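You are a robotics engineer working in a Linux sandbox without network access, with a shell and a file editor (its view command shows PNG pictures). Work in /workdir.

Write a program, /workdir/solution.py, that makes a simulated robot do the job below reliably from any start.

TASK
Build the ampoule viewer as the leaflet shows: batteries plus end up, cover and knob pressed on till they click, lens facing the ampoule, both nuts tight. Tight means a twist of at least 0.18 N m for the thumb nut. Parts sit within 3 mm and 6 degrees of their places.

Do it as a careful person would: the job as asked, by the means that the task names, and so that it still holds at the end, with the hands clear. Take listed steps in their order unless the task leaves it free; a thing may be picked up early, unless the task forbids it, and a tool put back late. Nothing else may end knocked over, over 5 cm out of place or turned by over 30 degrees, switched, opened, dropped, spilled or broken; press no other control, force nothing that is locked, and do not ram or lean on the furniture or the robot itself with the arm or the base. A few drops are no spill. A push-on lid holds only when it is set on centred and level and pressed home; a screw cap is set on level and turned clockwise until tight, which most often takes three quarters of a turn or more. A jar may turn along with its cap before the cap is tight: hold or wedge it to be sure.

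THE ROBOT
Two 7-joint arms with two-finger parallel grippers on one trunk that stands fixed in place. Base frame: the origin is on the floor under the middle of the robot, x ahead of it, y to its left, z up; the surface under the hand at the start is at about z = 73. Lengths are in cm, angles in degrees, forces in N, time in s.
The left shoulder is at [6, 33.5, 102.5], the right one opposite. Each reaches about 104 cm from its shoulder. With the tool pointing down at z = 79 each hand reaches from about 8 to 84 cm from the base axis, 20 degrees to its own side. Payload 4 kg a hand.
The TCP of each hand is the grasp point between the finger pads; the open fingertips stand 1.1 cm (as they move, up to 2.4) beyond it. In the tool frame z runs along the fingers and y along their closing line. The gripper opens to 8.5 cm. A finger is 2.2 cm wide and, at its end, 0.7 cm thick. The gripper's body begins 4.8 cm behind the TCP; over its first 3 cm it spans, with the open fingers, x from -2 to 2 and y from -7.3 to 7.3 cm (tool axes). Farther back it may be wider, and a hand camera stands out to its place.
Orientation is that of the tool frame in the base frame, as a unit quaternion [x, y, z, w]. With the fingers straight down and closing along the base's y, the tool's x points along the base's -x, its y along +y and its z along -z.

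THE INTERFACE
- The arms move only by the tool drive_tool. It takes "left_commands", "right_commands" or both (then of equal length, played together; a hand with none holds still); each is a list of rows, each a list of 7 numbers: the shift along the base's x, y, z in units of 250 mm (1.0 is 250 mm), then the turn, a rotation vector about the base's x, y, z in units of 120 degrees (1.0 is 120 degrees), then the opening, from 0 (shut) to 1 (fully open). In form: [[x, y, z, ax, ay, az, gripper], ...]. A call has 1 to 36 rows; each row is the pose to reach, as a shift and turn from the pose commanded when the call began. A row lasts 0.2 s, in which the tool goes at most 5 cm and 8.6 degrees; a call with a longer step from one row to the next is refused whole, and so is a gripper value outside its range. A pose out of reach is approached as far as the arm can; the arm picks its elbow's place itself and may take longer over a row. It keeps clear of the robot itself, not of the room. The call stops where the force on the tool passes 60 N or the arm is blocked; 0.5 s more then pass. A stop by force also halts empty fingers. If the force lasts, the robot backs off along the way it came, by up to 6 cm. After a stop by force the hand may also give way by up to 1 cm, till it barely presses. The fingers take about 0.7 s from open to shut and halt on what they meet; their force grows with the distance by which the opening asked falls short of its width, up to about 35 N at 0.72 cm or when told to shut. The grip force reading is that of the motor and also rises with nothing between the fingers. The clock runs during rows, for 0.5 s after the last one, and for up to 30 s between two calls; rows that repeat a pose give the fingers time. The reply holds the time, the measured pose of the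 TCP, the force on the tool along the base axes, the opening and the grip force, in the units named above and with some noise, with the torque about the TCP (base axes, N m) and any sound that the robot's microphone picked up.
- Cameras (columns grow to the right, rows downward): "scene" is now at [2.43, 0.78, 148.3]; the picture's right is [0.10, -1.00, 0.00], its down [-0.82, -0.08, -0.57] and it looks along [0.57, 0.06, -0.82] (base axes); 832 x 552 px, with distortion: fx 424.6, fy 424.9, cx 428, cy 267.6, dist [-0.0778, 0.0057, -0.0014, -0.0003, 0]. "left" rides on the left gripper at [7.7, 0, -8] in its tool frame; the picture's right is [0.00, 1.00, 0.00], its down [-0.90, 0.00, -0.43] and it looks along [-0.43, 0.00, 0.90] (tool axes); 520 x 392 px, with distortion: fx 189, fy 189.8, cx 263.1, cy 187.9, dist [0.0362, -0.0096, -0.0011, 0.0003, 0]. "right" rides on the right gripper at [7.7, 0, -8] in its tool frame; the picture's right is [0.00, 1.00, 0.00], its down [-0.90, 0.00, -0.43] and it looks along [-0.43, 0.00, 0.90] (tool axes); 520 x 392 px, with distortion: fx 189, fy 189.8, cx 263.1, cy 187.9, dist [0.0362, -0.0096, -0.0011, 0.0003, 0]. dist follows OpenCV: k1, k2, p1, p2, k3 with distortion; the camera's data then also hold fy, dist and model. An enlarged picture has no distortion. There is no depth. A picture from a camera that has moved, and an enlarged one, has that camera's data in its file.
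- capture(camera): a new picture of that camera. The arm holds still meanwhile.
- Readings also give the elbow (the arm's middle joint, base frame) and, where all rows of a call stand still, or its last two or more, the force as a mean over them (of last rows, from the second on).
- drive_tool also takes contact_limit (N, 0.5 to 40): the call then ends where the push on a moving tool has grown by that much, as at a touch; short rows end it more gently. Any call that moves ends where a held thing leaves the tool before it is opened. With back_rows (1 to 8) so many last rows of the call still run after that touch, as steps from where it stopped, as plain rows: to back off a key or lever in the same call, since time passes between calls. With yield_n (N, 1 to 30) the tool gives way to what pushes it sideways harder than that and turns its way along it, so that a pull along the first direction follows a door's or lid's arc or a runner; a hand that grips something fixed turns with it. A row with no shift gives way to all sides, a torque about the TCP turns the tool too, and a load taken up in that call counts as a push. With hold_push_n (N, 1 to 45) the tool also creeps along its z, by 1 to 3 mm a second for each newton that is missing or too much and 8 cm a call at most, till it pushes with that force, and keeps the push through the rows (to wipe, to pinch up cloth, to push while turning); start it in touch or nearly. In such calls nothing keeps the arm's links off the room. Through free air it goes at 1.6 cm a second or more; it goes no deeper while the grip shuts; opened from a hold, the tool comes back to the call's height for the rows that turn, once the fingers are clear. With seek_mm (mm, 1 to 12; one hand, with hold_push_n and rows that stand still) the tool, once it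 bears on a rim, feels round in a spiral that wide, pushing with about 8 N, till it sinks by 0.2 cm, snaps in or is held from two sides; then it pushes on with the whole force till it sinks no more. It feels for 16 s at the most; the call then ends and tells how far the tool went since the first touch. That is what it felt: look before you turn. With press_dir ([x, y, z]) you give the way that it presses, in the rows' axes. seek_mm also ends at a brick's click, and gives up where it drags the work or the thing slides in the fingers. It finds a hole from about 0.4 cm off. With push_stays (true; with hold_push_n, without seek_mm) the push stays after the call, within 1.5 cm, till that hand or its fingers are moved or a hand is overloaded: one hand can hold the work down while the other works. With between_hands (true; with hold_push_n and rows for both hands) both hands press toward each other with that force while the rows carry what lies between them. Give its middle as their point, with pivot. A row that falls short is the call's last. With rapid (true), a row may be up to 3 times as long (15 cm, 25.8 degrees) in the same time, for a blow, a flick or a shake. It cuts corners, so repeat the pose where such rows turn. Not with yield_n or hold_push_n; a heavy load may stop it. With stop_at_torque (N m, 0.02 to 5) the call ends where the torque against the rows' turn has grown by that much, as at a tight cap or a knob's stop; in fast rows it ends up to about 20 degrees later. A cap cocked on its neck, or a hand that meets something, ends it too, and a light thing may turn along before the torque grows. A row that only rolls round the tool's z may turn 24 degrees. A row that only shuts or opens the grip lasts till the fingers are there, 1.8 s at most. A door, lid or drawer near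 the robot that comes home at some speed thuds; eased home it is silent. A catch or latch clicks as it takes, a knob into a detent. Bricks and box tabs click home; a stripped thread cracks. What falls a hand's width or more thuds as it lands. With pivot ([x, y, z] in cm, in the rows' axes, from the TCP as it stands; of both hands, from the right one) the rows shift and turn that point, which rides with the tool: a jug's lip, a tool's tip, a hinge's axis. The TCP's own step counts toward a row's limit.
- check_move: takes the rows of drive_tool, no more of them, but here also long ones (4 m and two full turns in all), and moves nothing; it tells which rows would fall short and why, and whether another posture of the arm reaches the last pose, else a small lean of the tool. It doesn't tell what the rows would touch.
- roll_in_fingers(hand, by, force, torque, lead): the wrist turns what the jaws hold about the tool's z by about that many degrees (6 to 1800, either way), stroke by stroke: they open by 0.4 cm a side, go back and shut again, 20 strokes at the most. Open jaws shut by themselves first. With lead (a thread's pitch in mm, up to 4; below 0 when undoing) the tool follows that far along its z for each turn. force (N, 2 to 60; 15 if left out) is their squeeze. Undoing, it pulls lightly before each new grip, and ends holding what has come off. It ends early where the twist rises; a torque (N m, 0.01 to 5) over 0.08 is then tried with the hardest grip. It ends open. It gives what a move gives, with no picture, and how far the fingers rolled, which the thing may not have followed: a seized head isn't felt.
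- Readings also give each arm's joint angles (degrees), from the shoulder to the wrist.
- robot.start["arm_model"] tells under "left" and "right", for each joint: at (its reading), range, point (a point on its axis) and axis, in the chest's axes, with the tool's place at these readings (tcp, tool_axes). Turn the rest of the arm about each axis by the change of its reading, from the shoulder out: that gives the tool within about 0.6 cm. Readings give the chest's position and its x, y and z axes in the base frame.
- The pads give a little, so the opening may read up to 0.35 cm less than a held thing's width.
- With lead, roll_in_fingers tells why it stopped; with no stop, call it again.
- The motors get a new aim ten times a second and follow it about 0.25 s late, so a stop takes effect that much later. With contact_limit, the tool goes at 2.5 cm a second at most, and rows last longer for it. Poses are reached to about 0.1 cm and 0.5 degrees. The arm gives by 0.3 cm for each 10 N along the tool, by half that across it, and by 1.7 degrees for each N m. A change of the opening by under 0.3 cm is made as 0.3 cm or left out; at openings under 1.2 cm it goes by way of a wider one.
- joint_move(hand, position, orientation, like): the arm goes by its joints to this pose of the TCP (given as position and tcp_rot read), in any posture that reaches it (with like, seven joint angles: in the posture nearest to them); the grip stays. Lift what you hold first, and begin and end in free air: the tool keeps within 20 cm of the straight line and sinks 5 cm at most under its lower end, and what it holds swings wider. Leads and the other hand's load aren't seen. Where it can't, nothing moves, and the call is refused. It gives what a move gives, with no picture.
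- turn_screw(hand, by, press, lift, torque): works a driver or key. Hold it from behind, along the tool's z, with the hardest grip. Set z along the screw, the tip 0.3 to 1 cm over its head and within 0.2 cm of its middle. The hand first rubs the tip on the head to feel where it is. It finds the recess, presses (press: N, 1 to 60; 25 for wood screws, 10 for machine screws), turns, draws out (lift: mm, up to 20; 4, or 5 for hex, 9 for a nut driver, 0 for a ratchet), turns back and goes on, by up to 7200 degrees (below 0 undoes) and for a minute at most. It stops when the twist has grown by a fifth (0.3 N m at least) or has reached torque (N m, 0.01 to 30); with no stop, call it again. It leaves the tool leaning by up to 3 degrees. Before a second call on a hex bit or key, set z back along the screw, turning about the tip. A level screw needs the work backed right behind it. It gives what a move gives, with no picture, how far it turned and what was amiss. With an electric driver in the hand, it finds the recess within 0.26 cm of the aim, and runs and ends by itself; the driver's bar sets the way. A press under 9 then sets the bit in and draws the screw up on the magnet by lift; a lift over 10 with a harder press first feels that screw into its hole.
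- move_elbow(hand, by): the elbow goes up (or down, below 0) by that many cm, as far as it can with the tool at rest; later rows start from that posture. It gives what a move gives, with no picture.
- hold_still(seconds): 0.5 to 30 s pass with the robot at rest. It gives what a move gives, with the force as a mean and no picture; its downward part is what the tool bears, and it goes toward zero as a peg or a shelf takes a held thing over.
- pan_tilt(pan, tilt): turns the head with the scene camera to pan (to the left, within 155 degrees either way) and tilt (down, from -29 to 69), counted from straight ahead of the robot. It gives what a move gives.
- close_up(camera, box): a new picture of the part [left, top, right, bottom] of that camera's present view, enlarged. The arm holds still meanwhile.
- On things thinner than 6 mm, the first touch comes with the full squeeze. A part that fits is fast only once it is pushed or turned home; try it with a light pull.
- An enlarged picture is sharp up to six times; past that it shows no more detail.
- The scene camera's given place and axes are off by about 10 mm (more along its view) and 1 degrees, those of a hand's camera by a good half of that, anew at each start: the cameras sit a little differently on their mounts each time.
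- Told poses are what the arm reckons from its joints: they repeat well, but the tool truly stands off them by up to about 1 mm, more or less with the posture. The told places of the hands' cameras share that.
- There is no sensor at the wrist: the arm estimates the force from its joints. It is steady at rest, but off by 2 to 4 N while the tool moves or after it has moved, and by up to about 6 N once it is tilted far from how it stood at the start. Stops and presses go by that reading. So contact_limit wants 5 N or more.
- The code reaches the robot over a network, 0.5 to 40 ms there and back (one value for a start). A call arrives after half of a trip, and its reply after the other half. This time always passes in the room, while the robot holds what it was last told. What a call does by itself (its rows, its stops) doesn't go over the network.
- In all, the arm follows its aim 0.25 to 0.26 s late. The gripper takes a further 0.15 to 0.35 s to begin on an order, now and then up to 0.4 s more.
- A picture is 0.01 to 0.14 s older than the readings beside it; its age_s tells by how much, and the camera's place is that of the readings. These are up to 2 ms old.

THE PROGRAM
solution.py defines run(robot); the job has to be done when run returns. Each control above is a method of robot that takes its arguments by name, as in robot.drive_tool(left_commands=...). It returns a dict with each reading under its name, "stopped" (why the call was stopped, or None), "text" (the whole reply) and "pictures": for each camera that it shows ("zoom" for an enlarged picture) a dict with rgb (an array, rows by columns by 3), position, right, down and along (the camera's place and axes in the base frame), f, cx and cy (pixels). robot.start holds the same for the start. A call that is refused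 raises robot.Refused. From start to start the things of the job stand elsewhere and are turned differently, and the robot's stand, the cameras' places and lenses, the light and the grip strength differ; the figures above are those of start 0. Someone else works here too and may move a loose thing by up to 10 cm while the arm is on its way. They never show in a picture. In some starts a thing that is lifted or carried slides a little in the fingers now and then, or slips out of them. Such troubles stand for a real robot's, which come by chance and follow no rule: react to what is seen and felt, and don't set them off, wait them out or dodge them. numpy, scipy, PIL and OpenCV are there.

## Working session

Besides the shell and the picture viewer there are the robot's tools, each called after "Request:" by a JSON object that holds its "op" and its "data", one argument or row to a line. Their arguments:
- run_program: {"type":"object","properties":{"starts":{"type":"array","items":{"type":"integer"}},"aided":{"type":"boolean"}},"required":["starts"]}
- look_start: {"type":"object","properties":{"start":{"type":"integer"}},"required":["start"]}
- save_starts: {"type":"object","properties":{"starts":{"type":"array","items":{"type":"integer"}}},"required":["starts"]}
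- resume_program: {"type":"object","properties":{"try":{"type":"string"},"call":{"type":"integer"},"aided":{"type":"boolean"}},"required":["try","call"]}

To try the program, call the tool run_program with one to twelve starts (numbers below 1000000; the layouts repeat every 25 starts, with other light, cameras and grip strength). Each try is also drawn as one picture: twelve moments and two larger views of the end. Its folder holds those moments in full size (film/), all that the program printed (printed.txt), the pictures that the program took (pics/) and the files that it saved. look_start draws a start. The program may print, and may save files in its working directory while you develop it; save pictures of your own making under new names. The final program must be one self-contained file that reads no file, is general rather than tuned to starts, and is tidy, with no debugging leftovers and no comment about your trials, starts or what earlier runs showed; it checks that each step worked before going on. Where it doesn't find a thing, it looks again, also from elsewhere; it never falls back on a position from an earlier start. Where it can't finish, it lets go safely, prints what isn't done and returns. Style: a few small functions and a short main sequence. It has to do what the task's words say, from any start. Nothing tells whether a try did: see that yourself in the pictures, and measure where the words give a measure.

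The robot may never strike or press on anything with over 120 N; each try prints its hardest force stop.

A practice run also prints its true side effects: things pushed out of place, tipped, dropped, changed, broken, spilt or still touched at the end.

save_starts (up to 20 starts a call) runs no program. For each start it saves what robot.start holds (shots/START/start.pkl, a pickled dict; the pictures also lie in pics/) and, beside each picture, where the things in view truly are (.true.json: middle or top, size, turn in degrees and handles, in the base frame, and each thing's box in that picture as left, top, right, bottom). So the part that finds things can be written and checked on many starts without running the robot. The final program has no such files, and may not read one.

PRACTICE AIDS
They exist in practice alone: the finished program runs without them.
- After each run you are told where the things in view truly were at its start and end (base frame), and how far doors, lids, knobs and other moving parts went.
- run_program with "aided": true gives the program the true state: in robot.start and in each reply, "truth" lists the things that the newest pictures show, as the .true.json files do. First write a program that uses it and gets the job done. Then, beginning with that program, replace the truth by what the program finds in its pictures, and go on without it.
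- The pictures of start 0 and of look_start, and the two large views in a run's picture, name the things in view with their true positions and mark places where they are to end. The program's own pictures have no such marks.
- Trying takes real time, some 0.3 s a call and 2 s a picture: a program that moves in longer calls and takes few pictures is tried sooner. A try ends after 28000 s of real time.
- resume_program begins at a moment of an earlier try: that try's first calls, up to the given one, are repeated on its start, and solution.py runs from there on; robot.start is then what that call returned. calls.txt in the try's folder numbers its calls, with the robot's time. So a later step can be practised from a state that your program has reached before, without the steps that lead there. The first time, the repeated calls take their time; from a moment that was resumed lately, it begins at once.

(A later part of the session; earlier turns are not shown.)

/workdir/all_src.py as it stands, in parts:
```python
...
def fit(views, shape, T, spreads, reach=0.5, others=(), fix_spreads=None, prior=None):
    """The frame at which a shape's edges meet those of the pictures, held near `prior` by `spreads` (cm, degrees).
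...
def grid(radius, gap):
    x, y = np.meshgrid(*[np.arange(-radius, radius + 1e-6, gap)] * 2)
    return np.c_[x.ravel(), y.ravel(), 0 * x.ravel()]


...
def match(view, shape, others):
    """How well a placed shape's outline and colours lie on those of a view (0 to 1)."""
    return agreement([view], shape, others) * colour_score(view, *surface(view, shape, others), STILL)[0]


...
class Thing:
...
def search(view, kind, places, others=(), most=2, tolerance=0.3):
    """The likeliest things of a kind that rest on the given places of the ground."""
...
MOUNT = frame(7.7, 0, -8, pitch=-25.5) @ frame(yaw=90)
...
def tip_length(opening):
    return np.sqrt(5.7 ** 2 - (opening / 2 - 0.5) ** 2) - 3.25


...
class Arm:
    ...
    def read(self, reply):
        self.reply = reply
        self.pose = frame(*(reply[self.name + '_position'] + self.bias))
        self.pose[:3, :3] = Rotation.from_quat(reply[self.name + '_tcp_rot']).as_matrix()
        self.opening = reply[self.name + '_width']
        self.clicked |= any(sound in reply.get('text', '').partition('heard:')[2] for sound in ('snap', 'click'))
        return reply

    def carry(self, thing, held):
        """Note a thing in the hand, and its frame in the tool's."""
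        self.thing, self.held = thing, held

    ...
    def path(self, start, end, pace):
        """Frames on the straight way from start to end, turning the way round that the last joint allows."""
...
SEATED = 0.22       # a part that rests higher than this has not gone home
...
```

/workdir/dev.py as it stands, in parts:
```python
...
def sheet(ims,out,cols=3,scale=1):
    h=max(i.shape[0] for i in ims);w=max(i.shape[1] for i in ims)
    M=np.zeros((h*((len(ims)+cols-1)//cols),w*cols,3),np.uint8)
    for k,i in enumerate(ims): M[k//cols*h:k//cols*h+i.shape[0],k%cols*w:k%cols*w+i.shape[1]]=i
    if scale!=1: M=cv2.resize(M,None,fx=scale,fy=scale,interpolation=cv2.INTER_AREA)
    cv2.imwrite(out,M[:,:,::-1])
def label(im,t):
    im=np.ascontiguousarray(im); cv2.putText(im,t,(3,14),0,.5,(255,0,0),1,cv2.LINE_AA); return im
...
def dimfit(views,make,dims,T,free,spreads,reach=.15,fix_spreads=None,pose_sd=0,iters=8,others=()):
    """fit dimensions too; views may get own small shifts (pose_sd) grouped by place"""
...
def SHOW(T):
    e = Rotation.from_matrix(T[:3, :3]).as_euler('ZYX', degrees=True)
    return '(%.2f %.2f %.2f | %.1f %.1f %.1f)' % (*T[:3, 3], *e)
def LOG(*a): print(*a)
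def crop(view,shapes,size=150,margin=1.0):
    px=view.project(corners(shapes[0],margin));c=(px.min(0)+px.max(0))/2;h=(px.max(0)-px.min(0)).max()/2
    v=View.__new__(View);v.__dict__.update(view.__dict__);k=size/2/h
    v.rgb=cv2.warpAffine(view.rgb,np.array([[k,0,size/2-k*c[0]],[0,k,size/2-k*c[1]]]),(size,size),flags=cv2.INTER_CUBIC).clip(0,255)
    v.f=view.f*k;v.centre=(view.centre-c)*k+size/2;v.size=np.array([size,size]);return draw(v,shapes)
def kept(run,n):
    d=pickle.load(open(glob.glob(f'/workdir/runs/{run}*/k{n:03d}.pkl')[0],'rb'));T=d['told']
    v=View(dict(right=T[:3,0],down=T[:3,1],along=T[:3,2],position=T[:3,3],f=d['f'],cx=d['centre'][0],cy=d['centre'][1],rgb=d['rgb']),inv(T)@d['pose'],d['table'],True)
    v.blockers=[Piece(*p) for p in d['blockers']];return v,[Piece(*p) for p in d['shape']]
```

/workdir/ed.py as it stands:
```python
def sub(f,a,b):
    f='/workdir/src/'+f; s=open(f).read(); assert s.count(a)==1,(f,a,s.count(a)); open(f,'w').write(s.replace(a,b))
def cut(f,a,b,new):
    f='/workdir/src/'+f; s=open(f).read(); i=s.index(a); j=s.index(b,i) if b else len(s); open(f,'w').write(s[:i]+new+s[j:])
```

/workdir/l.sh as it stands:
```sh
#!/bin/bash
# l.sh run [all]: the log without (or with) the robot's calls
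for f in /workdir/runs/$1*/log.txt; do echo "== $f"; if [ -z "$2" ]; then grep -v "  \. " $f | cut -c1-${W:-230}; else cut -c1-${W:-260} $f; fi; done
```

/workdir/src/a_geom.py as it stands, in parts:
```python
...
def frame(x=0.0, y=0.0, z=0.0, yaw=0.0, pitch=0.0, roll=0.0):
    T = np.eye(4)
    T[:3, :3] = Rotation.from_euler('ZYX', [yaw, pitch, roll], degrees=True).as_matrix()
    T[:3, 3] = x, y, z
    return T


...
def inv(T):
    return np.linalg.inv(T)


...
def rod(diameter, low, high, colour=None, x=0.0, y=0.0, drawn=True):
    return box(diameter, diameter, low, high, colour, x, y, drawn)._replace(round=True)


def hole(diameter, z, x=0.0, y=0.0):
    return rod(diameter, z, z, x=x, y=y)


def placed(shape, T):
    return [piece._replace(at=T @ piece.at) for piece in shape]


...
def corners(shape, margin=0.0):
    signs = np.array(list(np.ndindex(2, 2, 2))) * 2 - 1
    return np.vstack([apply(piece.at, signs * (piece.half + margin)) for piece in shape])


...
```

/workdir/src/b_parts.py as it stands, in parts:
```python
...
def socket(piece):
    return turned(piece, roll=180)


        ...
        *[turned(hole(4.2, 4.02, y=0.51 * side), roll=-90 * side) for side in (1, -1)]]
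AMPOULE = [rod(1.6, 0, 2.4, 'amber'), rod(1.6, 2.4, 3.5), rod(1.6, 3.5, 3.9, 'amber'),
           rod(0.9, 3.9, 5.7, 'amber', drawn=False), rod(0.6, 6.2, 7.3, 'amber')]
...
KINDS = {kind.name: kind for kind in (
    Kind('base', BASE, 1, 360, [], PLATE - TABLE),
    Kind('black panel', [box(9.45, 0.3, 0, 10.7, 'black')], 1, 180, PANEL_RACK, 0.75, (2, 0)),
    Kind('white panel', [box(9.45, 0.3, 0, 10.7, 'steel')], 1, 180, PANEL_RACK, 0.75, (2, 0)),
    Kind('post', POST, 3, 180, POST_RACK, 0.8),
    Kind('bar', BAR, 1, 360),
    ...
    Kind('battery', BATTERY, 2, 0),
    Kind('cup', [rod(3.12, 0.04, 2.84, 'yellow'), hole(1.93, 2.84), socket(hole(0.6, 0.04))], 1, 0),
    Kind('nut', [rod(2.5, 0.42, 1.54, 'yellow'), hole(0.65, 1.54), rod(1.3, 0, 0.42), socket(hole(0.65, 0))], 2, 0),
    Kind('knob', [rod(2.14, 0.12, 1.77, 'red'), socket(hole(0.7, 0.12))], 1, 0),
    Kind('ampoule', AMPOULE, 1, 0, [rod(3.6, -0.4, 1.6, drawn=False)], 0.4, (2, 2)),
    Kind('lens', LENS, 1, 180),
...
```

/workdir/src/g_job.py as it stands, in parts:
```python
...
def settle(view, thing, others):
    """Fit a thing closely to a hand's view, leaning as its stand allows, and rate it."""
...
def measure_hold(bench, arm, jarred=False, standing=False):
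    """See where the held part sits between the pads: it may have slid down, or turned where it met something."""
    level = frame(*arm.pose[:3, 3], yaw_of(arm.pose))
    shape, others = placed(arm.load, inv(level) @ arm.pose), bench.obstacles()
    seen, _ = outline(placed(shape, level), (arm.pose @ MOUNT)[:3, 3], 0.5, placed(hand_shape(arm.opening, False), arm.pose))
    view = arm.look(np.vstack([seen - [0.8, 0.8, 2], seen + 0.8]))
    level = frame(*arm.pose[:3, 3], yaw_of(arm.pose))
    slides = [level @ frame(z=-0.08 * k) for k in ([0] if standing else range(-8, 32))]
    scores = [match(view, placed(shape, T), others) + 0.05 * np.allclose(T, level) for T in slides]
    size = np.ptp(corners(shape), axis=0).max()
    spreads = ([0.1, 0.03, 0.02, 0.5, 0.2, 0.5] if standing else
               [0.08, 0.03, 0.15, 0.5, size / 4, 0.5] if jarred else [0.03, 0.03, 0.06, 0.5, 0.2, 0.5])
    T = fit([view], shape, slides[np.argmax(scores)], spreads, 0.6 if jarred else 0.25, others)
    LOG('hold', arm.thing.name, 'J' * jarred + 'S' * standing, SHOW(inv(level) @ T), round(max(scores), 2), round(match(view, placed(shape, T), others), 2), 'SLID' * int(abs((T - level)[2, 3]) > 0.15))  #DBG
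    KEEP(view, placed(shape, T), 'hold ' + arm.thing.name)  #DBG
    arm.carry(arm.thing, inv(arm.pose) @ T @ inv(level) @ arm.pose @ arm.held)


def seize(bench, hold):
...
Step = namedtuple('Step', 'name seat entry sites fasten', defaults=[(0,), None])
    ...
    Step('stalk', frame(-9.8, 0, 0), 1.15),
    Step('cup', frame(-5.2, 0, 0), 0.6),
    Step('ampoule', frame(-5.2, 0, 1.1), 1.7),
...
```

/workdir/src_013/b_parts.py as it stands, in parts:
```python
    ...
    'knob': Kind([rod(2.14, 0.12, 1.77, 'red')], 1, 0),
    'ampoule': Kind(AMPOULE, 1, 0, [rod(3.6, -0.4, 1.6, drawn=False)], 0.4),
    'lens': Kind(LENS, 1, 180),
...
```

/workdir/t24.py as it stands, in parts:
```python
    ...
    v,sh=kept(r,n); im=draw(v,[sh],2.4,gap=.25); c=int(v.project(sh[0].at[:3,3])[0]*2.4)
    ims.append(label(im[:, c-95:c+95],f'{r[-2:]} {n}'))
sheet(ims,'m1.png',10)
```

View /workdir/m1.png

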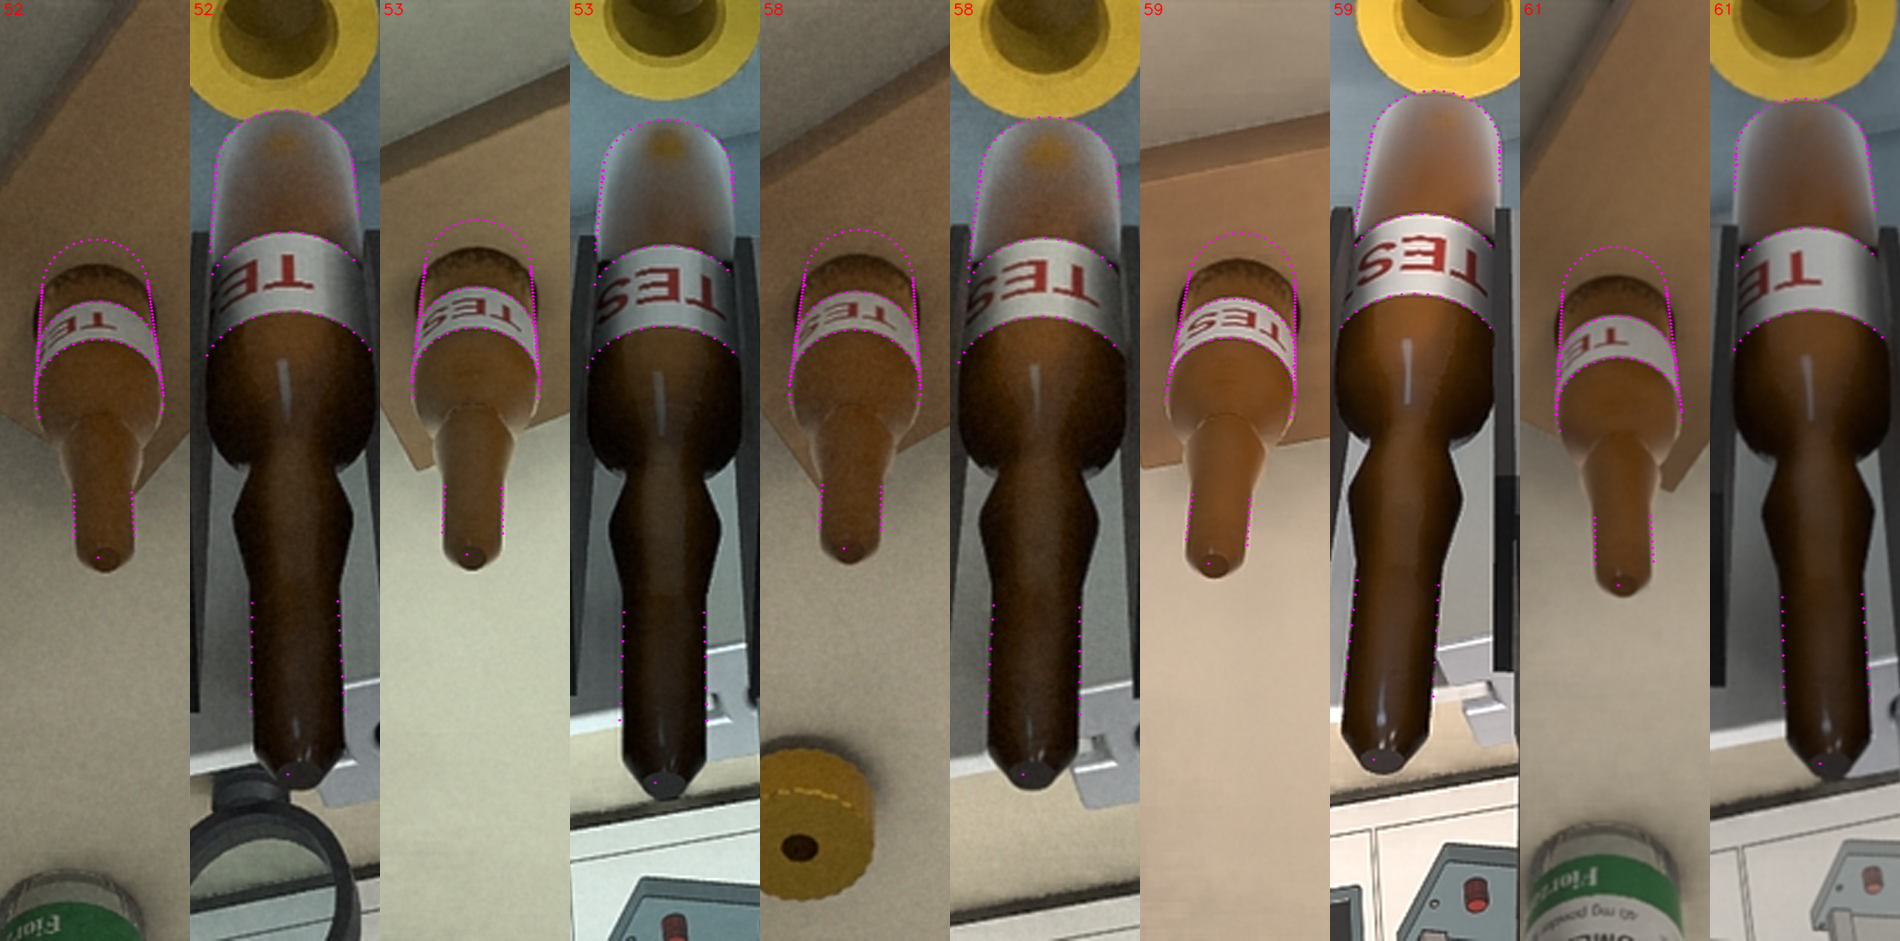

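```bash
cd /workdir && export OMP_NUM_THREADS=1 && python3 - <<'E'
from ed import *
cut('b_parts.py',"AMPOULE = [","VIAL =","""AMPOULE = [rod(1.61, 0.03, 2.52, 'amber'), rod(1.62, 2.52, 3.75), rod(1.61, 3.75, 4.4, 'amber', drawn='sides'),
           rod(0.8, 4.4, 6.1, 'amber', drawn=False), rod(0.63, 6.1, 7.2, 'amber', drawn='sides'), hole(0.3, 7.5)]
""")
sub('b_parts.py',"[rod(3.6, -0.4, 1.6, drawn=False)], 0.4, (2, 2))","[rod(3.6, -0.4, 1.6, drawn=False)], 0.4)")
E
cat > t26.py <<'E'
import re,glob,sys,numpy as np,collections
np.set_printoptions(precision=2,suppress=True,linewidth=200)
D=collections.defaultdict(list)
for f in sorted(sum((glob.glob(f'runs/{r}*/log.txt') for r in sys.argv[1:]),[])):
    for l in open(f):
        m=re.match(r'\[(\d+)\] (hold|seat|stopped|SEATED) (\w+(?: panel)?) (S|J|) ?\((.*?)\)',l)
        if m: D[(m.group(3),m.group(2)+m.group(4))].append([float(x) for x in m.group(5).replace('|','').split()])
for k in sorted(D):
    a=np.array(D[k]); med=np.median(a,0); print('%-12s %-8s %3d'%(*k,len(a)),'med',med,'q90dev',np.quantile(abs(a-med),.9,axis=0))
E
python3 t26.py 017 019
```

```text
ampoule      SEATED    15 med [ 0.03  0.02 -0.02  0.   -0.2  -0.1 ] q90dev [0.08 0.04 0.05 0.   0.66 0.8 ]
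ampoule      hold      19 med [-0.01  0.01 -0.01  0.    0.    0.2 ] q90dev [0.02 0.02 0.13 0.   0.1  0.4 ]
ampoule      holdJ      6 med [ 0.01 -0.01  0.03  0.    0.65 -0.1 ] q90dev [0.06 0.07 1.46 0.   2.35 0.75]
ampoule      holdS     14 med [-0.04  0.01  0.    0.   -0.1  -0.5 ] q90dev [0.15 0.05 0.01 0.   0.1  0.54]
ampoule      seat      19 med [-0.09  0.03  0.09  0.    0.    0.  ] q90dev [0.04 0.03 0.02 0.   0.   0.  ]
ampoule      stopped   19 med [ 0.09  0.   -0.11  0.   -0.3   0.1 ] q90dev [0.29 0.11 1.69 0.32 1.12 0.6 ]
bar          SEATED    13 med [ 0.01  0.06  0.01  0.   -0.1   0.  ] q90dev [0.04 0.05 0.03 0.3  0.1  0.1 ]
bar          hold      15 med [0. 0. 0. 0. 0. 0.] q90dev [0.   0.   0.16 0.06 0.   0.  ]
bar          holdJ      3 med [-0.01  0.    0.    0.2   0.    0.  ] q90dev [0.01 0.01 0.24 0.26 2.62 0.08]
bar          holdS     14 med [0.02 0.   0.   0.05 0.   0.  ] q90dev [0.03 0.01 0.01 0.29 0.1  0.1 ]
bar          seat      14 med [0.03 0.02 0.   0.   0.   0.  ] q90dev [0.03 0.07 0.03 0.27 0.   0.  ]
bar          stopped   15 med [ 0.    0.02  0.01  0.1  -0.1   0.1 ] q90dev [0.07 0.06 0.04 0.4  0.48 0.3 ]
battery      SEATED    30 med [ 0.04  0.02 -0.16  0.    0.5  -0.1 ] q90dev [0.08 0.06 0.24 0.   1.72 0.4 ]
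battery      hold      30 med [ 0.01  0.   -0.01  0.    0.3   0.  ] q90dev [0.02 0.02 0.03 0.   0.2  0.3 ]
battery      holdS     31 med [ 0.05  0.01 -0.02  0.    0.1   0.1 ] q90dev [0.07 0.03 0.02 0.   0.2  0.5 ]
battery      seat      30 med [0.   0.01 0.02 0.   0.   0.  ] q90dev [0.05 0.03 0.03 0.1  0.   0.  ]
battery      stopped   30 med [ 0.    0.01 -0.04  0.    0.    0.  ] q90dev [0.05 0.07 0.06 0.4  0.3  0.3 ]
black panel  SEATED    15 med [ 0.    0.01  0.01  0.1   0.   -0.1 ] q90dev [0.   0.03 0.01 0.56 0.   0.2 ]
black panel  hold      15 med [0. 0. 0. 0. 0. 0.] q90dev [0.   0.01 0.01 0.2  0.   0.2 ]
black panel  holdS     15 med [0.01 0.   0.   0.   0.   0.  ] q90dev [0.02 0.02 0.   0.1  0.   0.2 ]
black panel  seat      15 med [-0.01  0.03 -0.04  0.    0.    0.  ] q90dev [0.04 0.05 0.03 0.32 0.   0.  ]
black panel  stopped   15 med [-0.02 -0.02  0.    0.    0.1   0.1 ] q90dev [0.08 0.05 0.36 0.3  0.3  0.36]
cover        SEATED    19 med [ 0.01  0.03 -0.14  0.    0.2   0.  ] q90dev [0.04 0.1  0.14 0.46 0.62 0.12]
cover        hold      16 med [ 0.    0.   -0.01  0.   -0.05  0.  ] q90dev [0.01 0.01 0.28 0.1  0.15 0.1 ]
cover        holdJ      1 med [ 0.   0.   0.   0.  -0.2  0. ] q90dev [0. 0. 0. 0. 0. 0.]
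cover        holdS     17 med [ 0.03  0.02 -0.02  0.    0.    0.  ] q90dev [0.04 0.03 0.02 0.2  0.2  0.2 ]
cover        seat      16 med [-0.01  0.03  0.02  0.    0.    0.  ] q90dev [0.06 0.04 0.03 0.2  0.   0.  ]
cover        stopped   16 med [ 0.    0.01 -0.07  0.    0.    0.05] q90dev [0.07 0.08 0.05 0.25 0.35 0.25]
cup          SEATED    14 med [-0.09  0.04  0.12  0.   -0.9   0.  ] q90dev [0.05 0.04 0.05 0.   1.47 0.1 ]
cup          hold      15 med [ 0.01  0.   -0.01  0.    0.    0.  ] q90dev [0.02 0.01 0.02 0.   0.4  0.42]
cup          holdJ      1 med [0.01 0.   0.   0.   0.3  0.3 ] q90dev [0. 0. 0. 0. 0. 0.]
cup          holdS     14 med [0.   0.02 0.01 0.   0.1  0.  ] q90dev [0.04 0.05 0.03 0.1  0.2  0.37]
cup          seat      15 med [-0.02  0.01  0.    0.    0.    0.  ] q90dev [0.13 0.07 0.   0.   0.   0.  ]
cup          stopped   15 med [-0.03  0.02  0.06  0.1   0.2   0.  ] q90dev [0.12 0.06 0.11 0.3  0.36 0.36]
knob         SEATED    15 med [-0.08  0.03 -0.03  0.   -0.3  -0.1 ] q90dev [0.05 0.04 0.04 0.   0.1  0.2 ]
knob         hold      15 med [ 0.    0.    0.01  0.   -0.1  -0.1 ] q90dev [0.02 0.01 0.03 0.   0.3  0.2 ]
knob         holdS     15 med [ 0.    0.02  0.    0.   -0.2   0.2 ] q90dev [0.04 0.03 0.02 0.06 0.1  0.36]
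knob         seat      15 med [ 0.02  0.02 -0.01  0.    0.    0.  ] q90dev [0.05 0.03 0.03 0.1  0.   0.  ]
knob         stopped   15 med [-0.03  0.01  0.07  0.    0.1   0.2 ] q90dev [0.05 0.05 0.06 0.16 0.36 0.2 ]
lens         SEATED    13 med [-0.01  0.04  0.01  0.2   0.1  -0.1 ] q90dev [0.07 0.07 0.03 0.74 0.2  0.2 ]
lens         hold      17 med [-0.01  0.    0.    0.    0.    0.  ] q90dev [0.02 0.02 0.04 0.14 0.14 0.2 ]
lens         holdJ      1 med [ 0.05  0.03  0.16  0.4   0.8  -0.2 ] q90dev [0. 0. 0. 0. 0. 0.]
lens         holdS     16 med [ 0.01  0.03  0.01 -0.25  0.   -0.1 ] q90dev [0.03 0.02 0.01 0.4  0.1  0.35]
lens         seat      14 med [-0.02  0.01  0.    0.    0.    0.  ] q90dev [0.06 0.07 0.   0.   0.   0.  ]
lens         stopped   17 med [-0.03  0.04  0.02  0.    0.    0.  ] q90dev [0.05 0.06 0.11 0.4  0.34 0.4 ]
nut          SEATED    22 med [ 0.   -0.01  0.01  0.    0.1  -0.05] q90dev [0.07 0.05 0.08 0.   0.49 0.25]
nut          hold     192 med [ 0.01  0.   -0.01  0.    0.    0.  ] q90dev [0.01 0.   0.02 0.   0.1  0.2 ]
nut          holdJ    145 med [0.   0.   0.01 0.   0.2  0.  ] q90dev [0.05 0.   0.05 0.   0.4  0.1 ]
nut          holdS     48 med [ 0.02  0.02 -0.01  0.    0.1   0.1 ] q90dev [0.04 0.03 0.02 0.   0.1  0.4 ]
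nut          seat     169 med [-0.07  0.02  0.    0.    0.    0.  ] q90dev [0.05 0.06 0.02 0.2  0.   0.  ]
nut          stopped  192 med [0.01 0.04 0.87 0.   0.2  0.1 ] q90dev [0.08 0.08 0.91 0.3  0.4  0.3 ]
post         SEATED    49 med [ 0.    0.   -0.04 -0.3   0.    0.  ] q90dev [0.03 0.04 0.05 1.9  0.2  0.1 ]
post         hold     151 med [0. 0. 0. 0. 0. 0.] q90dev [0.01 0.01 0.07 0.1  0.1  0.2 ]
post         holdJ     97 med [ 0.   0.   0.   0.  -0.1  0. ] q90dev [0.02 0.01 0.05 0.1  0.84 0.3 ]
post         holdS     55 med [ 0.    0.01  0.   -0.1   0.    0.1 ] q90dev [0.05 0.03 0.01 0.4  0.1  0.5 ]
post         seat     142 med [-0.01  0.02  0.    0.    0.    0.  ] q90dev [0.06 0.06 0.   0.   0.   0.  ]
post         stopped  150 med [ 0.01 -0.01  2.67  0.    0.    0.  ] q90dev [0.22 0.15 2.76 0.3  0.5  0.4 ]
stalk        SEATED    15 med [ 0.    0.05 -0.01  0.    0.   -0.1 ] q90dev [0.04 0.05 0.04 0.   0.1  0.2 ]
stalk        hold      15 med [0. 0. 0. 0. 0. 0.] q90dev [0.01 0.01 0.01 0.   0.1  0.16]
stalk        holdS     16 med [-0.01  0.03  0.    0.    0.   -0.25] q90dev [0.03 0.05 0.01 0.05 0.1  0.5 ]
stalk        seat      15 med [-0.01  0.04 -0.01  0.1   0.    0.  ] q90dev [0.04 0.05 0.06 0.3  0.   0.  ]
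stalk        stopped   15 med [-0.01  0.01  0.05  0.    0.1   0.  ] q90dev [0.04 0.06 0.06 0.26 0.26 0.36]
white panel  SEATED    18 med [ 0.    0.01  0.    0.1   0.   -0.1 ] q90dev [0.   0.04 0.01 0.53 0.   0.2 ]
white panel  hold      15 med [ 0.   0.   0.   0.   0.  -0.1] q90dev [0.01 0.02 0.05 0.3  0.   0.26]
white panel  holdS     15 med [ 0.02  0.01  0.   -0.1   0.    0.  ] q90dev [0.02 0.03 0.   0.2  0.   0.2 ]
white panel  seat      15 med [-0.01  0.02 -0.04  0.    0.    0.  ] q90dev [0.07 0.06 0.07 0.36 0.   0.  ]
white panel  stopped   14 med [-0.02 -0.02 -0.02  0.05 -0.05  0.  ] q90dev [0.06 0.07 0.14 0.29 0.15 0.2 ]
```

```bash
cd /workdir && export OMP_NUM_THREADS=1 && W=170 ./l.sh 019 | grep -E "==|TROUBLE|stuck|SLID|real time|Error|sweep|INJECT| J " | grep -v "no hand can"; python3 t26.py 019 | grep "nut\|post"; cat > t27.py <<'E'
from dev import *
import re
def make(d): return [rod(d['d'],d['lo'],d['h'],'yellow'),hole(d['hd'],d['h'])]
for what in ('seat ampoule','inspect cup','hold cup S','SEATED cup'):
  print(what)
  for d in sorted(glob.glob('runs/019_*')):
    log=open(d+'/log.txt').read(); r=os.path.basename(d)
    n=int(re.search(r'\[(\d+)\] '+what,log).group(1))
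    f=glob.glob(f'{d}/k{n:03d}*.pkl')[0]; n=int(os.path.basename(f)[1:-4])
    v,sh=kept(r,n); cup=[p for p in sh if p.colour=='yellow'][0]; T=cup.at@frame(z=-1.44)
    T=frame(*T[:2,3],74.6 if T[2,3]>74 else 73.0)
    dimfit([v],make,dict(d=3.12,lo=.04,h=2.84,hd=1.93),T,['d','lo','h','hd'],[.3,.3,0,0,0,0],.15)
E
python3 t27.py | grep -v rms
```

```text
== /workdir/runs/019_start50/log.txt
[327]   stuck at (0.05 0.03 0.31 | 0.1 -0.1 0.1)
[328] hold bar J (0.00 0.00 -0.29 | 0.1 -0.0 0.0) 0.68 0.67 SLID
[418] real time 1563.498 cpu 115.398
== /workdir/runs/019_start52/log.txt
[366] real time 1729.703 cpu 95.213
== /workdir/runs/019_start53/log.txt
[420] real time 1598.673 cpu 118.459
== /workdir/runs/019_start58/log.txt
[384] real time 1727.915 cpu 99.753
== /workdir/runs/019_start59/log.txt
[226] TROUBLE the stalk was dropped
[267]   stuck at (-0.03 -0.02 0.81 | 0.0 0.1 0.1)
[268] hold cup J (0.01 -0.00 0.00 | 0.0 0.3 0.3) 0.79 0.74 
[290] hold ampoule  (-0.02 0.01 -0.32 | 0.0 -0.0 0.4) 0.54 0.52 SLID
[297]   stuck at (0.48 0.04 1.07 | -0.1 -0.4 0.2)
[298] hold ampoule J (-0.00 0.07 0.43 | 0.0 1.8 -1.4) 0.46 0.6 SLID
[308]   stuck at (0.82 0.22 0.36 | -0.0 -0.8 1.0)
[309] hold ampoule J (0.09 0.06 -0.02 | 0.0 -2.9 -0.1) 0.23 0.26 
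[320]   stuck at (0.05 0.05 0.30 | 0.2 -0.1 0.1)
[321] hold ampoule J (0.02 -0.00 -2.48 | -0.0 -0.3 0.1) 0.3 0.3 SLID
[352] hold bar  (-0.00 0.00 -0.26 | -0.0 -0.0 0.0) 0.71 0.71 SLID
[412] real time 1576.775 cpu 120.285
== /workdir/runs/019_start61/log.txt
[178] TROUBLE the fingers did not get round the knob
[225]   stuck at (-0.09 -0.10 0.43 | 0.2 0.4 -0.0)
[226] hold cover J (-0.00 0.00 -0.00 | -0.0 -0.2 0.0) 0.86 0.82 
[289] hold ampoule  (-0.01 0.02 -0.33 | 0.0 -0.0 0.5) 0.52 0.55 SLID
[296]   stuck at (0.40 0.05 1.02 | -0.0 -0.6 0.1)
[297] hold ampoule J (0.01 -0.04 0.45 | -0.0 1.3 -0.1) 0.53 0.59 SLID
[305]   stuck at (0.06 -0.01 1.56 | -0.1 0.2 0.0)
[306] hold ampoule J (0.01 -0.01 0.00 | -0.0 0.5 -0.1) 0.61 0.57 
[314]   stuck at (0.06 -0.06 1.62 | 0.3 -0.2 0.1)
[315] hold ampoule J (-0.02 -0.01 0.06 | -0.0 0.8 -0.1) 0.62 0.58 
[332] TROUBLE the ampoule was dropped
[419] real time 1383.254 cpu 332.716
nut          SEATED    10 med [-0.01 -0.01  0.    0.    0.05 -0.15] q90dev [0.06 0.06 0.09 0.   0.47 0.36]
nut          hold      16 med [ 0.01  0.   -0.01  0.    0.1   0.  ] q90dev [0.03 0.01 0.03 0.   0.1  0.35]
nut          holdS     16 med [ 0.02  0.02 -0.02  0.    0.1   0.1 ] q90dev [0.03 0.03 0.03 0.05 0.15 0.4 ]
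nut          seat      10 med [0.01 0.02 0.03 0.   0.   0.  ] q90dev [0.12 0.1  0.03 0.3  0.   0.  ]
nut          stopped   16 med [-0.01  0.02 -0.04  0.05 -0.05  0.05] q90dev [0.07 0.08 0.08 0.35 0.25 0.4 ]
post         SEATED    18 med [ 0.   -0.01 -0.04 -0.25  0.    0.  ] q90dev [0.02 0.03 0.06 1.71 0.13 0.13]
post         hold      18 med [ 0.   0.   0.  -0.1  0.  -0.1] q90dev [0.01 0.01 0.08 0.13 0.1  0.1 ]
post         holdS     18 med [-0.01  0.    0.   -0.1   0.    0.1 ] q90dev [0.03 0.02 0.01 0.36 0.1  0.53]
post         seat      18 med [ 0.   -0.03  0.    0.    0.    0.  ] q90dev [0.06 0.06 0.   0.   0.   0.  ]
post         stopped   18 med [-0.01  0.   -0.03  0.    0.    0.  ] q90dev [0.05 0.06 0.06 0.33 0.26 0.33]
seat ampoule
{'d': (3.168 ±0.034), 'lo': (0.145 ±0.216), 'h': (2.875 ±0.188), 'hd': (1.929 ±0.023)}
{'d': (3.168 ±0.036), 'lo': (0.144 ±0.217), 'h': (2.879 ±0.188), 'hd': (1.931 ±0.023)}
{'d': (3.176 ±0.035), 'lo': (0.167 ±0.216), 'h': (2.891 ±0.186), 'hd': (1.941 ±0.023)}
{'d': (3.172 ±0.036), 'lo': (0.164 ±0.217), 'h': (2.854 ±0.188), 'hd': (1.93 ±0.023)}
{'d': (3.176 ±0.037), 'lo': (0.189 ±0.216), 'h': (2.798 ±0.187), 'hd': (1.689 ±0.022)}
{'d': (3.17 ±0.035), 'lo': (0.157 ±0.215), 'h': (2.882 ±0.186), 'hd': (1.931 ±0.023)}
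inspect cup
{'d': (3.146 ±0.042), 'lo': (-0.011 ±0.226), 'h': (2.896 ±0.193), 'hd': (1.927 ±0.032)}
{'d': (3.17 ±0.045), 'lo': (0.122 ±0.21), 'h': (2.878 ±0.173), 'hd': (1.911 ±0.034)}
{'d': (3.182 ±0.046), 'lo': (0.107 ±0.208), 'h': (2.86 ±0.172), 'hd': (1.932 ±0.035)}
{'d': (3.16 ±0.044), 'lo': (0.087 ±0.21), 'h': (2.824 ±0.175), 'hd': (1.899 ±0.034)}
{'d': (3.139 ±0.041), 'lo': (-0.025 ±0.226), 'h': (2.93 ±0.192), 'hd': (1.892 ±0.029)}
{'d': (3.16 ±0.045), 'lo': (0.063 ±0.224), 'h': (2.877 ±0.19), 'hd': (1.882 ±0.035)}
hold cup S
{'d': (3.095 ±0.055), 'lo': (-0.03 ±0.22), 'h': (2.893 ±0.169), 'hd': (1.934 ±0.035)}
{'d': (3.083 ±0.061), 'lo': (0.033 ±0.191), 'h': (2.863 ±0.136), 'hd': (1.925 ±0.04)}
{'d': (3.107 ±0.058), 'lo': (0.075 ±0.186), 'h': (2.885 ±0.134), 'hd': (1.946 ±0.038)}
{'d': (3.098 ±0.059), 'lo': (0.025 ±0.192), 'h': (2.833 ±0.139), 'hd': (1.937 ±0.038)}
{'d': (3.101 ±0.053), 'lo': (0.018 ±0.22), 'h': (2.914 ±0.171), 'hd': (1.937 ±0.034)}
{'d': (3.172 ±0.06), 'lo': (0.152 ±0.215), 'h': (2.865 ±0.164), 'hd': (1.921 ±0.038)}
SEATED cup
{'d': (3.116 ±0.042), 'lo': (0.055 ±0.222), 'h': (2.982 ±0.184), 'hd': (1.922 ±0.027)}
{'d': (3.164 ±0.047), 'lo': (0.193 ±0.206), 'h': (2.908 ±0.167), 'hd': (1.922 ±0.03)}
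{'d': (3.164 ±0.046), 'lo': (0.197 ±0.203), 'h': (2.917 ±0.165), 'hd': (1.931 ±0.029)}
{'d': (3.164 ±0.046), 'lo': (0.14 ±0.207), 'h': (2.845 ±0.169), 'hd': (1.918 ±0.029)}
{'d': (3.111 ±0.041), 'lo': (0.048 ±0.222), 'h': (3.014 ±0.184), 'hd': (1.909 ±0.026)}
{'d': (3.123 ±0.044), 'lo': (0.076 ±0.221), 'h': (2.957 ±0.181), 'hd': (1.917 ±0.028)}
```

```bash
cd /workdir && export OMP_NUM_THREADS=1 && python3 - <<'E'
from ed import *
sub('b_parts.py',"[rod(3.12, 0.04, 2.84, 'yellow'), hole(1.93, 2.84), socket(hole(0.6, 0.04))]","[rod(3.17, 0.08, 2.85, 'yellow'), hole(1.93, 2.85), socket(hole(0.6, 0.08))]")
sub('g_job.py',"Step('cup', frame(-5.2, 0, 0), 0.6)","Step('cup', frame(-5.2, 0, 0.04), 0.56)")
cut('g_job.py',"    size = np.ptp(corners(shape), axis=0).max()\n    spreads","    LOG('hold'",'''    size = np.ptp(corners(shape), axis=0).max()
    spreads = ([0.1, 0.03, 0.02, 0.5, 0.2, 0.5] if standing else
               [0.08, 0.03, 0.15, 0.5, size / 3, 0.5] if jarred else [0.03, 0.03, 0.06, 0.5, 0.2, 0.5])
    starts, pads = [slides[np.argmax(scores)]], frame(z=1 - tip_length(arm.opening))
    if jarred and not arm.thing.kind.period and size > 3.5:
        starts += [level @ pads @ frame(pitch=pitch) @ inv(pads) for pitch in range(-24, 25, 6)]
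    T = max((fit([view], shape, start, spreads, 0.6 if jarred else 0.25, others) for start in starts),
            key=lambda T: match(view, placed(shape, T), others))
''')
E
cat > t28.py <<'E'
from dev import *
import re,dev
dev.KEEP=lambda v,sh,t:ims.append(label(crop(v,[sh],330,.3),tag))
class B:
    def obstacles(s): return []
ims=[]
for r,S,later in (('019_start61',286,(289,-297,-306,-315)),('019_start59',287,(290,-298,-309)),('019_start52',259,(262,)),('019_start53',282,(285,))):
    log=open(f'runs/{r}/log.txt').read(); a=re.search(r'\[(\d+)\] inspect ampoule \((\S+) (\S+)',log)
    v,_=kept(r,int(a.group(1))); t=Thing(KINDS['ampoule'],frame(float(a.group(2)),float(a.group(3)),73.4))
    F=search(v,t.kind,grid(2.5,.2)+t.place*[1,1,0]+[0,0,73],[],3,.15); F=[settle(v,o,[]) for o in [t]+F]; print(r,[(SHOW(o.pose),round(float(o.rating),2)) for o in F]); t=max(F,key=lambda o:o.rating)
    arm=Arm.__new__(Arm); arm.opening=1.55
    for n in (S,*later):
        v,_=kept(r,abs(n)); arm.pose=v.told@inv(MOUNT); arm.look=lambda p:v; tag=f'{r[-2:]} {n}'
        if n==S: arm.carry(t,inv(arm.pose)@t.pose)
        measure_hold(B(),arm,jarred=n<0,standing=n==S)
    m=re.search(r'\[(\d+)\] seat ampoule',log); v,sh=kept(r,int(m.group(1))*10)
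    base=frame(*[float(x) for x in re.findall(r'calib right \(.*?\) \((.*?)\)',log)[-1].replace('|','').split()])
    T0=base@frame(-5.2,0,.04); print('cup',SHOW(inv(T0)@fit([v],KINDS['cup'].shape,T0,[.15,.15,.03,.03,.03,.3],.3)))
sheet(ims,'m1.png',5)
E
python3 t28.py
```

```text
019_start61 [('(54.03 -27.35 73.40 | 0.0 -0.0 -0.0)', 0.66), ('(54.03 -27.35 73.40 | 0.0 -0.0 -0.0)', 0.66), ('(51.66 -25.25 73.40 | 0.0 0.0 -0.0)', 0.11)]
hold ampoule S (0.04 0.13 0.01 | -0.0 0.0 -0.6) 0.5 0.74 
hold ampoule  (0.00 0.02 0.00 | -0.0 -0.0 0.4) 0.71 0.71 
hold ampoule J (0.40 0.00 0.06 | -0.0 10.8 0.1) 0.48 0.69 
hold ampoule J (0.02 -0.00 -0.01 | -0.0 0.2 0.1) 0.74 0.7 
hold ampoule J (0.26 0.01 -0.16 | 0.0 5.5 -0.0) 0.73 0.7 SLID
cup (-0.06 0.02 -0.02 | 0.0 -0.0 -0.0)
019_start59 [('(48.00 -21.20 73.40 | 0.0 -0.0 -0.0)', 0.64), ('(48.00 -21.20 73.40 | 0.0 -0.0 -0.0)', 0.64), ('(46.26 -19.34 73.40 | 0.0 -0.0 -0.0)', 0.17)]
hold ampoule S (0.03 -0.01 -0.00 | 0.0 -0.0 0.1) 0.76 0.71 
hold ampoule  (0.01 -0.00 -0.00 | -0.0 -0.0 -0.0) 0.71 0.66 
hold ampoule J (0.48 0.03 -0.07 | 0.1 11.6 -0.7) 0.39 0.64 
hold ampoule J (0.01 0.02 0.05 | 0.2 2.5 -0.9) 0.28 0.35 
cup (-0.05 0.06 -0.01 | 0.0 -0.0 -0.0)
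019_start52 [('(53.73 -26.48 73.40 | 0.0 0.0 -0.0)', 0.63), ('(53.73 -26.48 73.40 | 0.0 0.0 -0.0)', 0.63), ('(51.65 -24.97 73.40 | -0.0 0.0 0.0)', 0.12)]
hold ampoule S (0.02 0.01 -0.00 | -0.0 -0.0 -0.1) 0.83 0.79 
hold ampoule  (0.00 0.00 -0.00 | 0.0 0.0 -0.0) 0.74 0.69 
cup (-0.02 0.07 -0.02 | 0.0 -0.0 -0.0)
019_start53 [('(53.90 -36.64 73.40 | 0.0 -0.0 -0.0)', 0.63), ('(53.90 -36.64 73.40 | 0.0 -0.0 -0.0)', 0.63), ('(51.84 -34.96 73.40 | 0.0 0.0 -0.0)', 0.16)]
hold ampoule S (-0.00 0.02 -0.00 | 0.0 -0.0 -0.2) 0.68 0.66 
hold ampoule  (0.00 0.00 -0.00 | 0.0 -0.0 -0.0) 0.55 0.5 
cup (-0.04 0.05 -0.00 | 0.0 -0.0 -0.0)
```

View /workdir/m1.png

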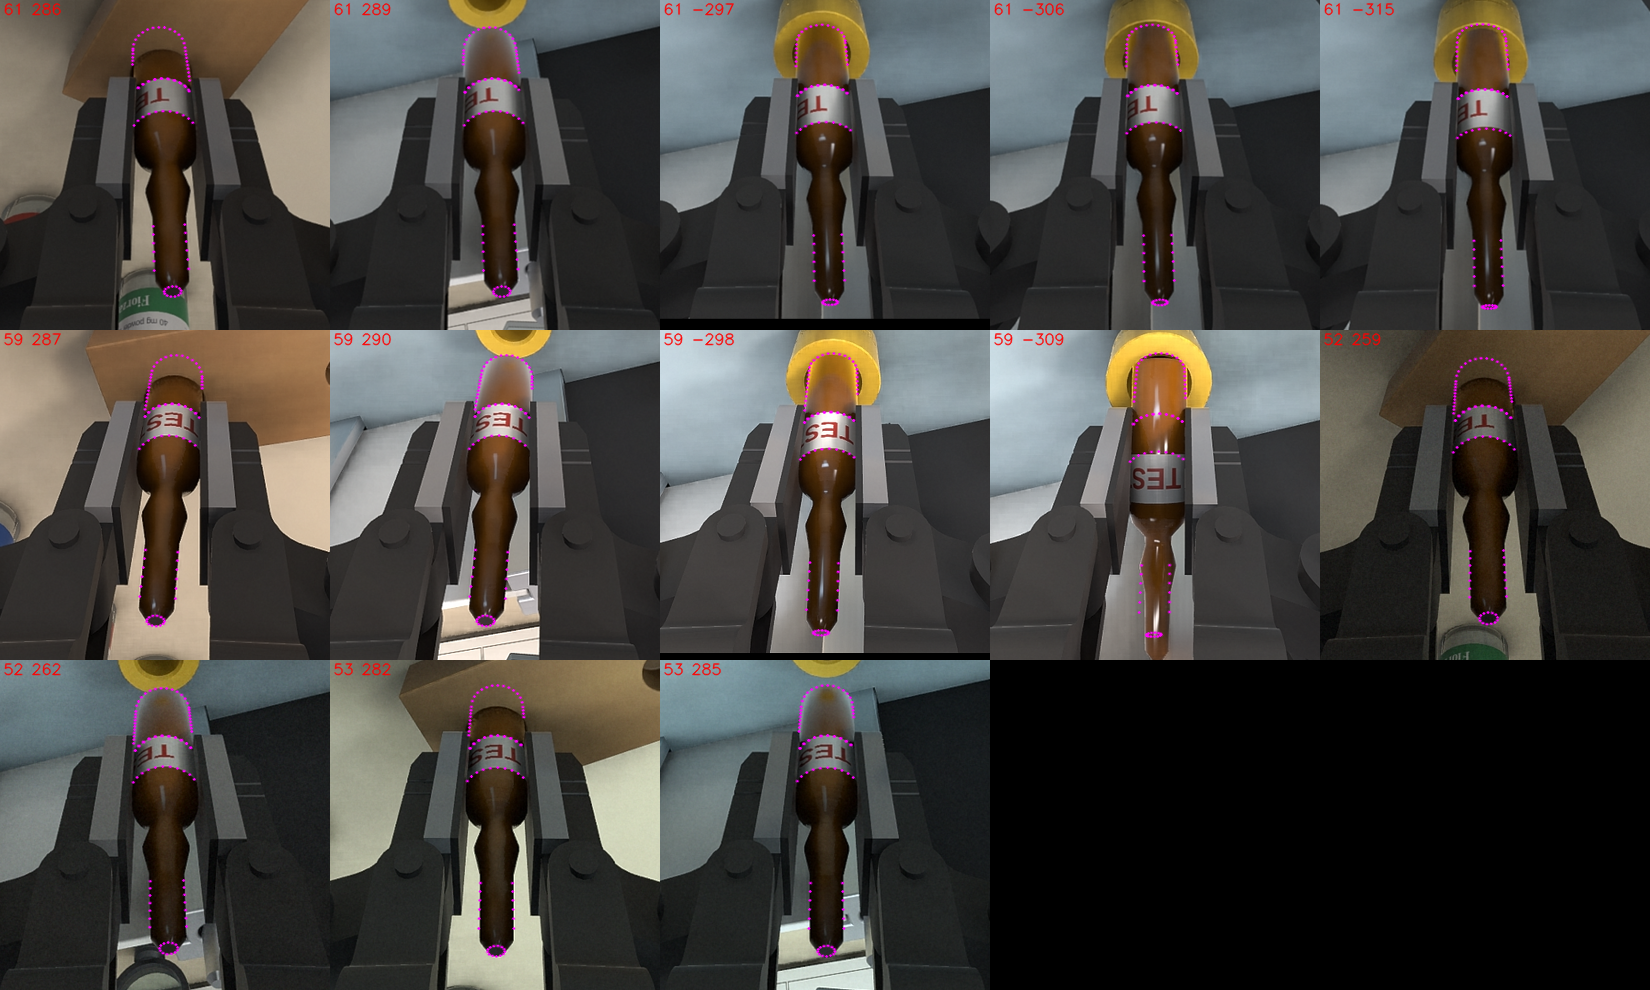

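```bash
cd /workdir && for s in 50 52 53 58 59; do echo $s; W=200 ./l.sh 019_start$s | grep "plan nut\|gripped nut" | tail -4| cut -c1-150; done; ls runs/019_start52; sed -n 328,336p runs/019_start52/calls.txt | cut -c1-300; cat runs/019_start52/printed.txt | head
```

```text
50
[373] plan nut right cost 5.733 w 2.52 (75.41 -7.77 75.91 | 180.0 10.0 180.0) (36.62 7.73 75.91 | 135.0 10.0 180.0)
[378] gripped nut -0.01 21.9 (-0.08 -0.01 -0.05 | -0.0 -0.1 0.2)
[390] plan nut left cost 2.51 w 2.52 (36.86 7.48 75.75 | -120.0 0.0 -180.0) (58.87 -3.52 90.35 | -120.0 -0.0 180.0)
[397] gripped nut 0.06 21.8 (0.03 -0.01 -0.02 | -0.1 -0.1 -0.1)
52
[311] plan nut left cost 2.589 w 2.52 (35.25 9.92 75.75 | -120.0 -0.0 180.0) (58.72 18.59 90.33 | -90.0 -0.0 179.9)
[316] gripped nut 0.01 23.3 (-0.04 0.04 0.07 | 0.3 0.3 0.1)
[338] plan nut left cost 2.658 w 2.52 (31.88 -6.72 75.75 | -135.0 -0.0 180.0) (58.73 -3.41 90.35 | -120.0 -0.1 179.9)
[343] gripped nut 0.04 24.0 (0.01 0.07 0.03 | 0.2 0.2 0.2)
53
[377] plan nut right cost 5.802 w 2.52 (80.32 -18.70 75.91 | 180.0 10.0 180.0) (41.63 -2.11 75.91 | 120.1 10.0 180.0)
[382] gripped nut 0.02 20.4 (-0.03 -0.00 0.02 | -0.2 -0.0 -0.4)
[394] plan nut right cost 2.438 w 2.52 (41.81 -2.41 75.75 | 120.1 0.0 180.0) (63.82 -13.40 90.36 | 105.1 0.0 -180.0)
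[399] gripped nut 0.02 20.3 (-0.03 0.05 0.00 | 0.4 -0.1 0.1)
58
[332] plan nut left cost 2.403 w 2.52 (36.73 7.54 75.75 | -119.9 0.0 180.0) (58.71 18.53 90.35 | -89.9 0.0 -180.0)
[338] gripped nut 0.08 19.4 (-0.05 -0.01 0.06 | 0.0 -0.5 -0.1)
[357] plan nut right cost 2.447 w 2.52 (62.70 -14.27 75.75 | 75.0 0.0 -180.0) (58.74 -3.47 90.34 | 105.1 -0.0 180.0)
[363] gripped nut 0.01 20.6 (-0.03 0.03 -0.02 | 0.0 -0.1 0.4)
59
[363] plan nut left cost 2.34 w 2.52 (36.63 -5.07 75.75 | -135.0 0.0 180.0) (58.81 23.57 90.36 | -90.0 0.1 -180.0)
[368] gripped nut 0.04 23.1 (-0.02 -0.03 0.04 | -0.1 -0.1 -0.1)
[385] plan nut right cost 2.416 w 2.52 (69.14 -2.70 75.75 | 105.0 -0.0 -180.0) (58.80 1.57 90.34 | 120.0 -0.0 179.9)
[391] gripped nut 0.08 25.6 (0.07 -0.03 -0.01 | -0.3 -0.2 -0.1)
calls.txt
film
film.png
k031.pkl
k031_inspect_post.jpg
k035.pkl
k035_hold_post.jpg
k038.pkl
k038_hold_post.jpg
k0390.pkl
k0390_seat_post.jpg
k048.pkl
k048_seated_post.jpg
k050.pkl
k050_inspect_post.jpg
k054.pkl
k054_hold_post.jpg
k057.pkl
k057_hold_post.jpg
k0580.pkl
k0580_seat_post.jpg
k067.pkl
k067_seated_post.jpg
k069.pkl
k069_inspect_post.jpg
k073.pkl
k073_hold_post.jpg
k076.pkl
k076_hold_post.jpg
k0770.pkl
k0770_seat_post.jpg
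k086.pkl
k086_seated_post.jpg
k088.pkl
k088_inspect_black_panel.jpg
k092.pkl
k092_hold_black_panel.jpg
k095.pkl
k095_hold_black_panel.jpg
k0970.pkl
k0970_seat_black_panel.jpg
k0971.pkl
k0971_seat_black_panel.jpg
k106.pkl
k106_seated_black_panel.jpg
k108.pkl
k108_inspect_white_panel.jpg
k112.pkl
k112_hold_white_panel.jpg
k115.pkl
k115_hold_white_panel.jpg
k1170.pkl
k1170_seat_white_panel.jpg
k1171.pkl
k1171_seat_white_panel.jpg
k126.pkl
k126_seated_white_panel.jpg
k128.pkl
k128_seated_white_panel.jpg
k138.pkl
k138_inspect_battery.jpg
k142.pkl
k142_hold_battery.jpg
k145.pkl
k145_hold_battery.jpg
k1460.pkl
k1460_seat_battery.jpg
k155.pkl
k155_seated_battery.jpg
k157.pkl
k157_inspect_battery.jpg
k161.pkl
k161_hold_battery.jpg
k164.pkl
k164_hold_battery.jpg
k1650.pkl
k1650_seat_battery.jpg
k174.pkl
k174_seated_battery.jpg
k176.pkl
k176_inspect_knob.jpg
k180.pkl
k180_hold_knob.jpg
k183.pkl
k183_hold_knob.jpg
k1840.pkl
k1840_seat_knob.jpg
k194.pkl
k194_seated_knob.jpg
k197.pkl
k197_inspect_cover.jpg
k201.pkl
k201_hold_cover.jpg
k204.pkl
k204_hold_cover.jpg
k2050.pkl
k2050_seat_cover.jpg
k215.pkl
k215_seated_cover.jpg
k217.pkl
k217_inspect_stalk.jpg
k221.pkl
k221_hold_stalk.jpg
k224.pkl
k224_hold_stalk.jpg
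k2250.pkl
k2250_seat_stalk.jpg
k233.pkl
k233_seated_stalk.jpg
k236.pkl
k236_inspect_cup.jpg
k240.pkl
k240_hold_cup.jpg
k243.pkl
k243_hold_cup.jpg
k2440.pkl
k2440_seat_cup.jpg
k252.pkl
k252_seated_cup.jpg
k255.pkl
k255_inspect_ampoule.jpg
k259.pkl
k259_hold_ampoule.jpg
k262.pkl
k262_hold_ampoule.jpg
k2630.pkl
k2630_seat_ampoule.jpg
k272.pkl
k272_seated_ampoule.jpg
k274.pkl
k274_inspect_lens.jpg
k278.pkl
k278_hold_lens.jpg
k281.pkl
k281_hold_lens.jpg
k2820.pkl
k2820_seat_lens.jpg
k290.pkl
k290_seated_lens.jpg
k293.pkl
k293_inspect_bar.jpg
k297.pkl
k297_hold_bar.jpg
k300.pkl
k300_hold_bar.jpg
k3020.pkl
k3020_seat_bar.jpg
k3021.pkl
k3021_seat_bar.jpg
k311.pkl
k311_seated_bar.jpg
k313.pkl
k313_inspect_nut.jpg
k317.pkl
k317_hold_nut.jpg
k320.pkl
k320_hold_nut.jpg
k3210.pkl
k3210_seat_nut.jpg
k338.pkl
k338_seated_nut.jpg
k340.pkl
k340_inspect_nut.jpg
k344.pkl
k344_hold_nut.jpg
k347.pkl
k347_hold_nut.jpg
k3480.pkl
k3480_seat_nut.jpg
k362.pkl
k362_seated_nut.jpg
log.txt
pics
printed.txt
solution.py
328 772.9 s roll_in_fingers
329 836.2 s roll_in_fingers
330 897.9 s roll_in_fingers
331 916.7 s roll_in_fingers
332 965.1 s roll_in_fingers
333 983.5 s roll_in_fingers
334 1009.5 s roll_in_fingers
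335 1024.4 s roll_in_fingers
336 1026.1 s drive_tool
Not done: the nut is in its place, but may not be fast.
```

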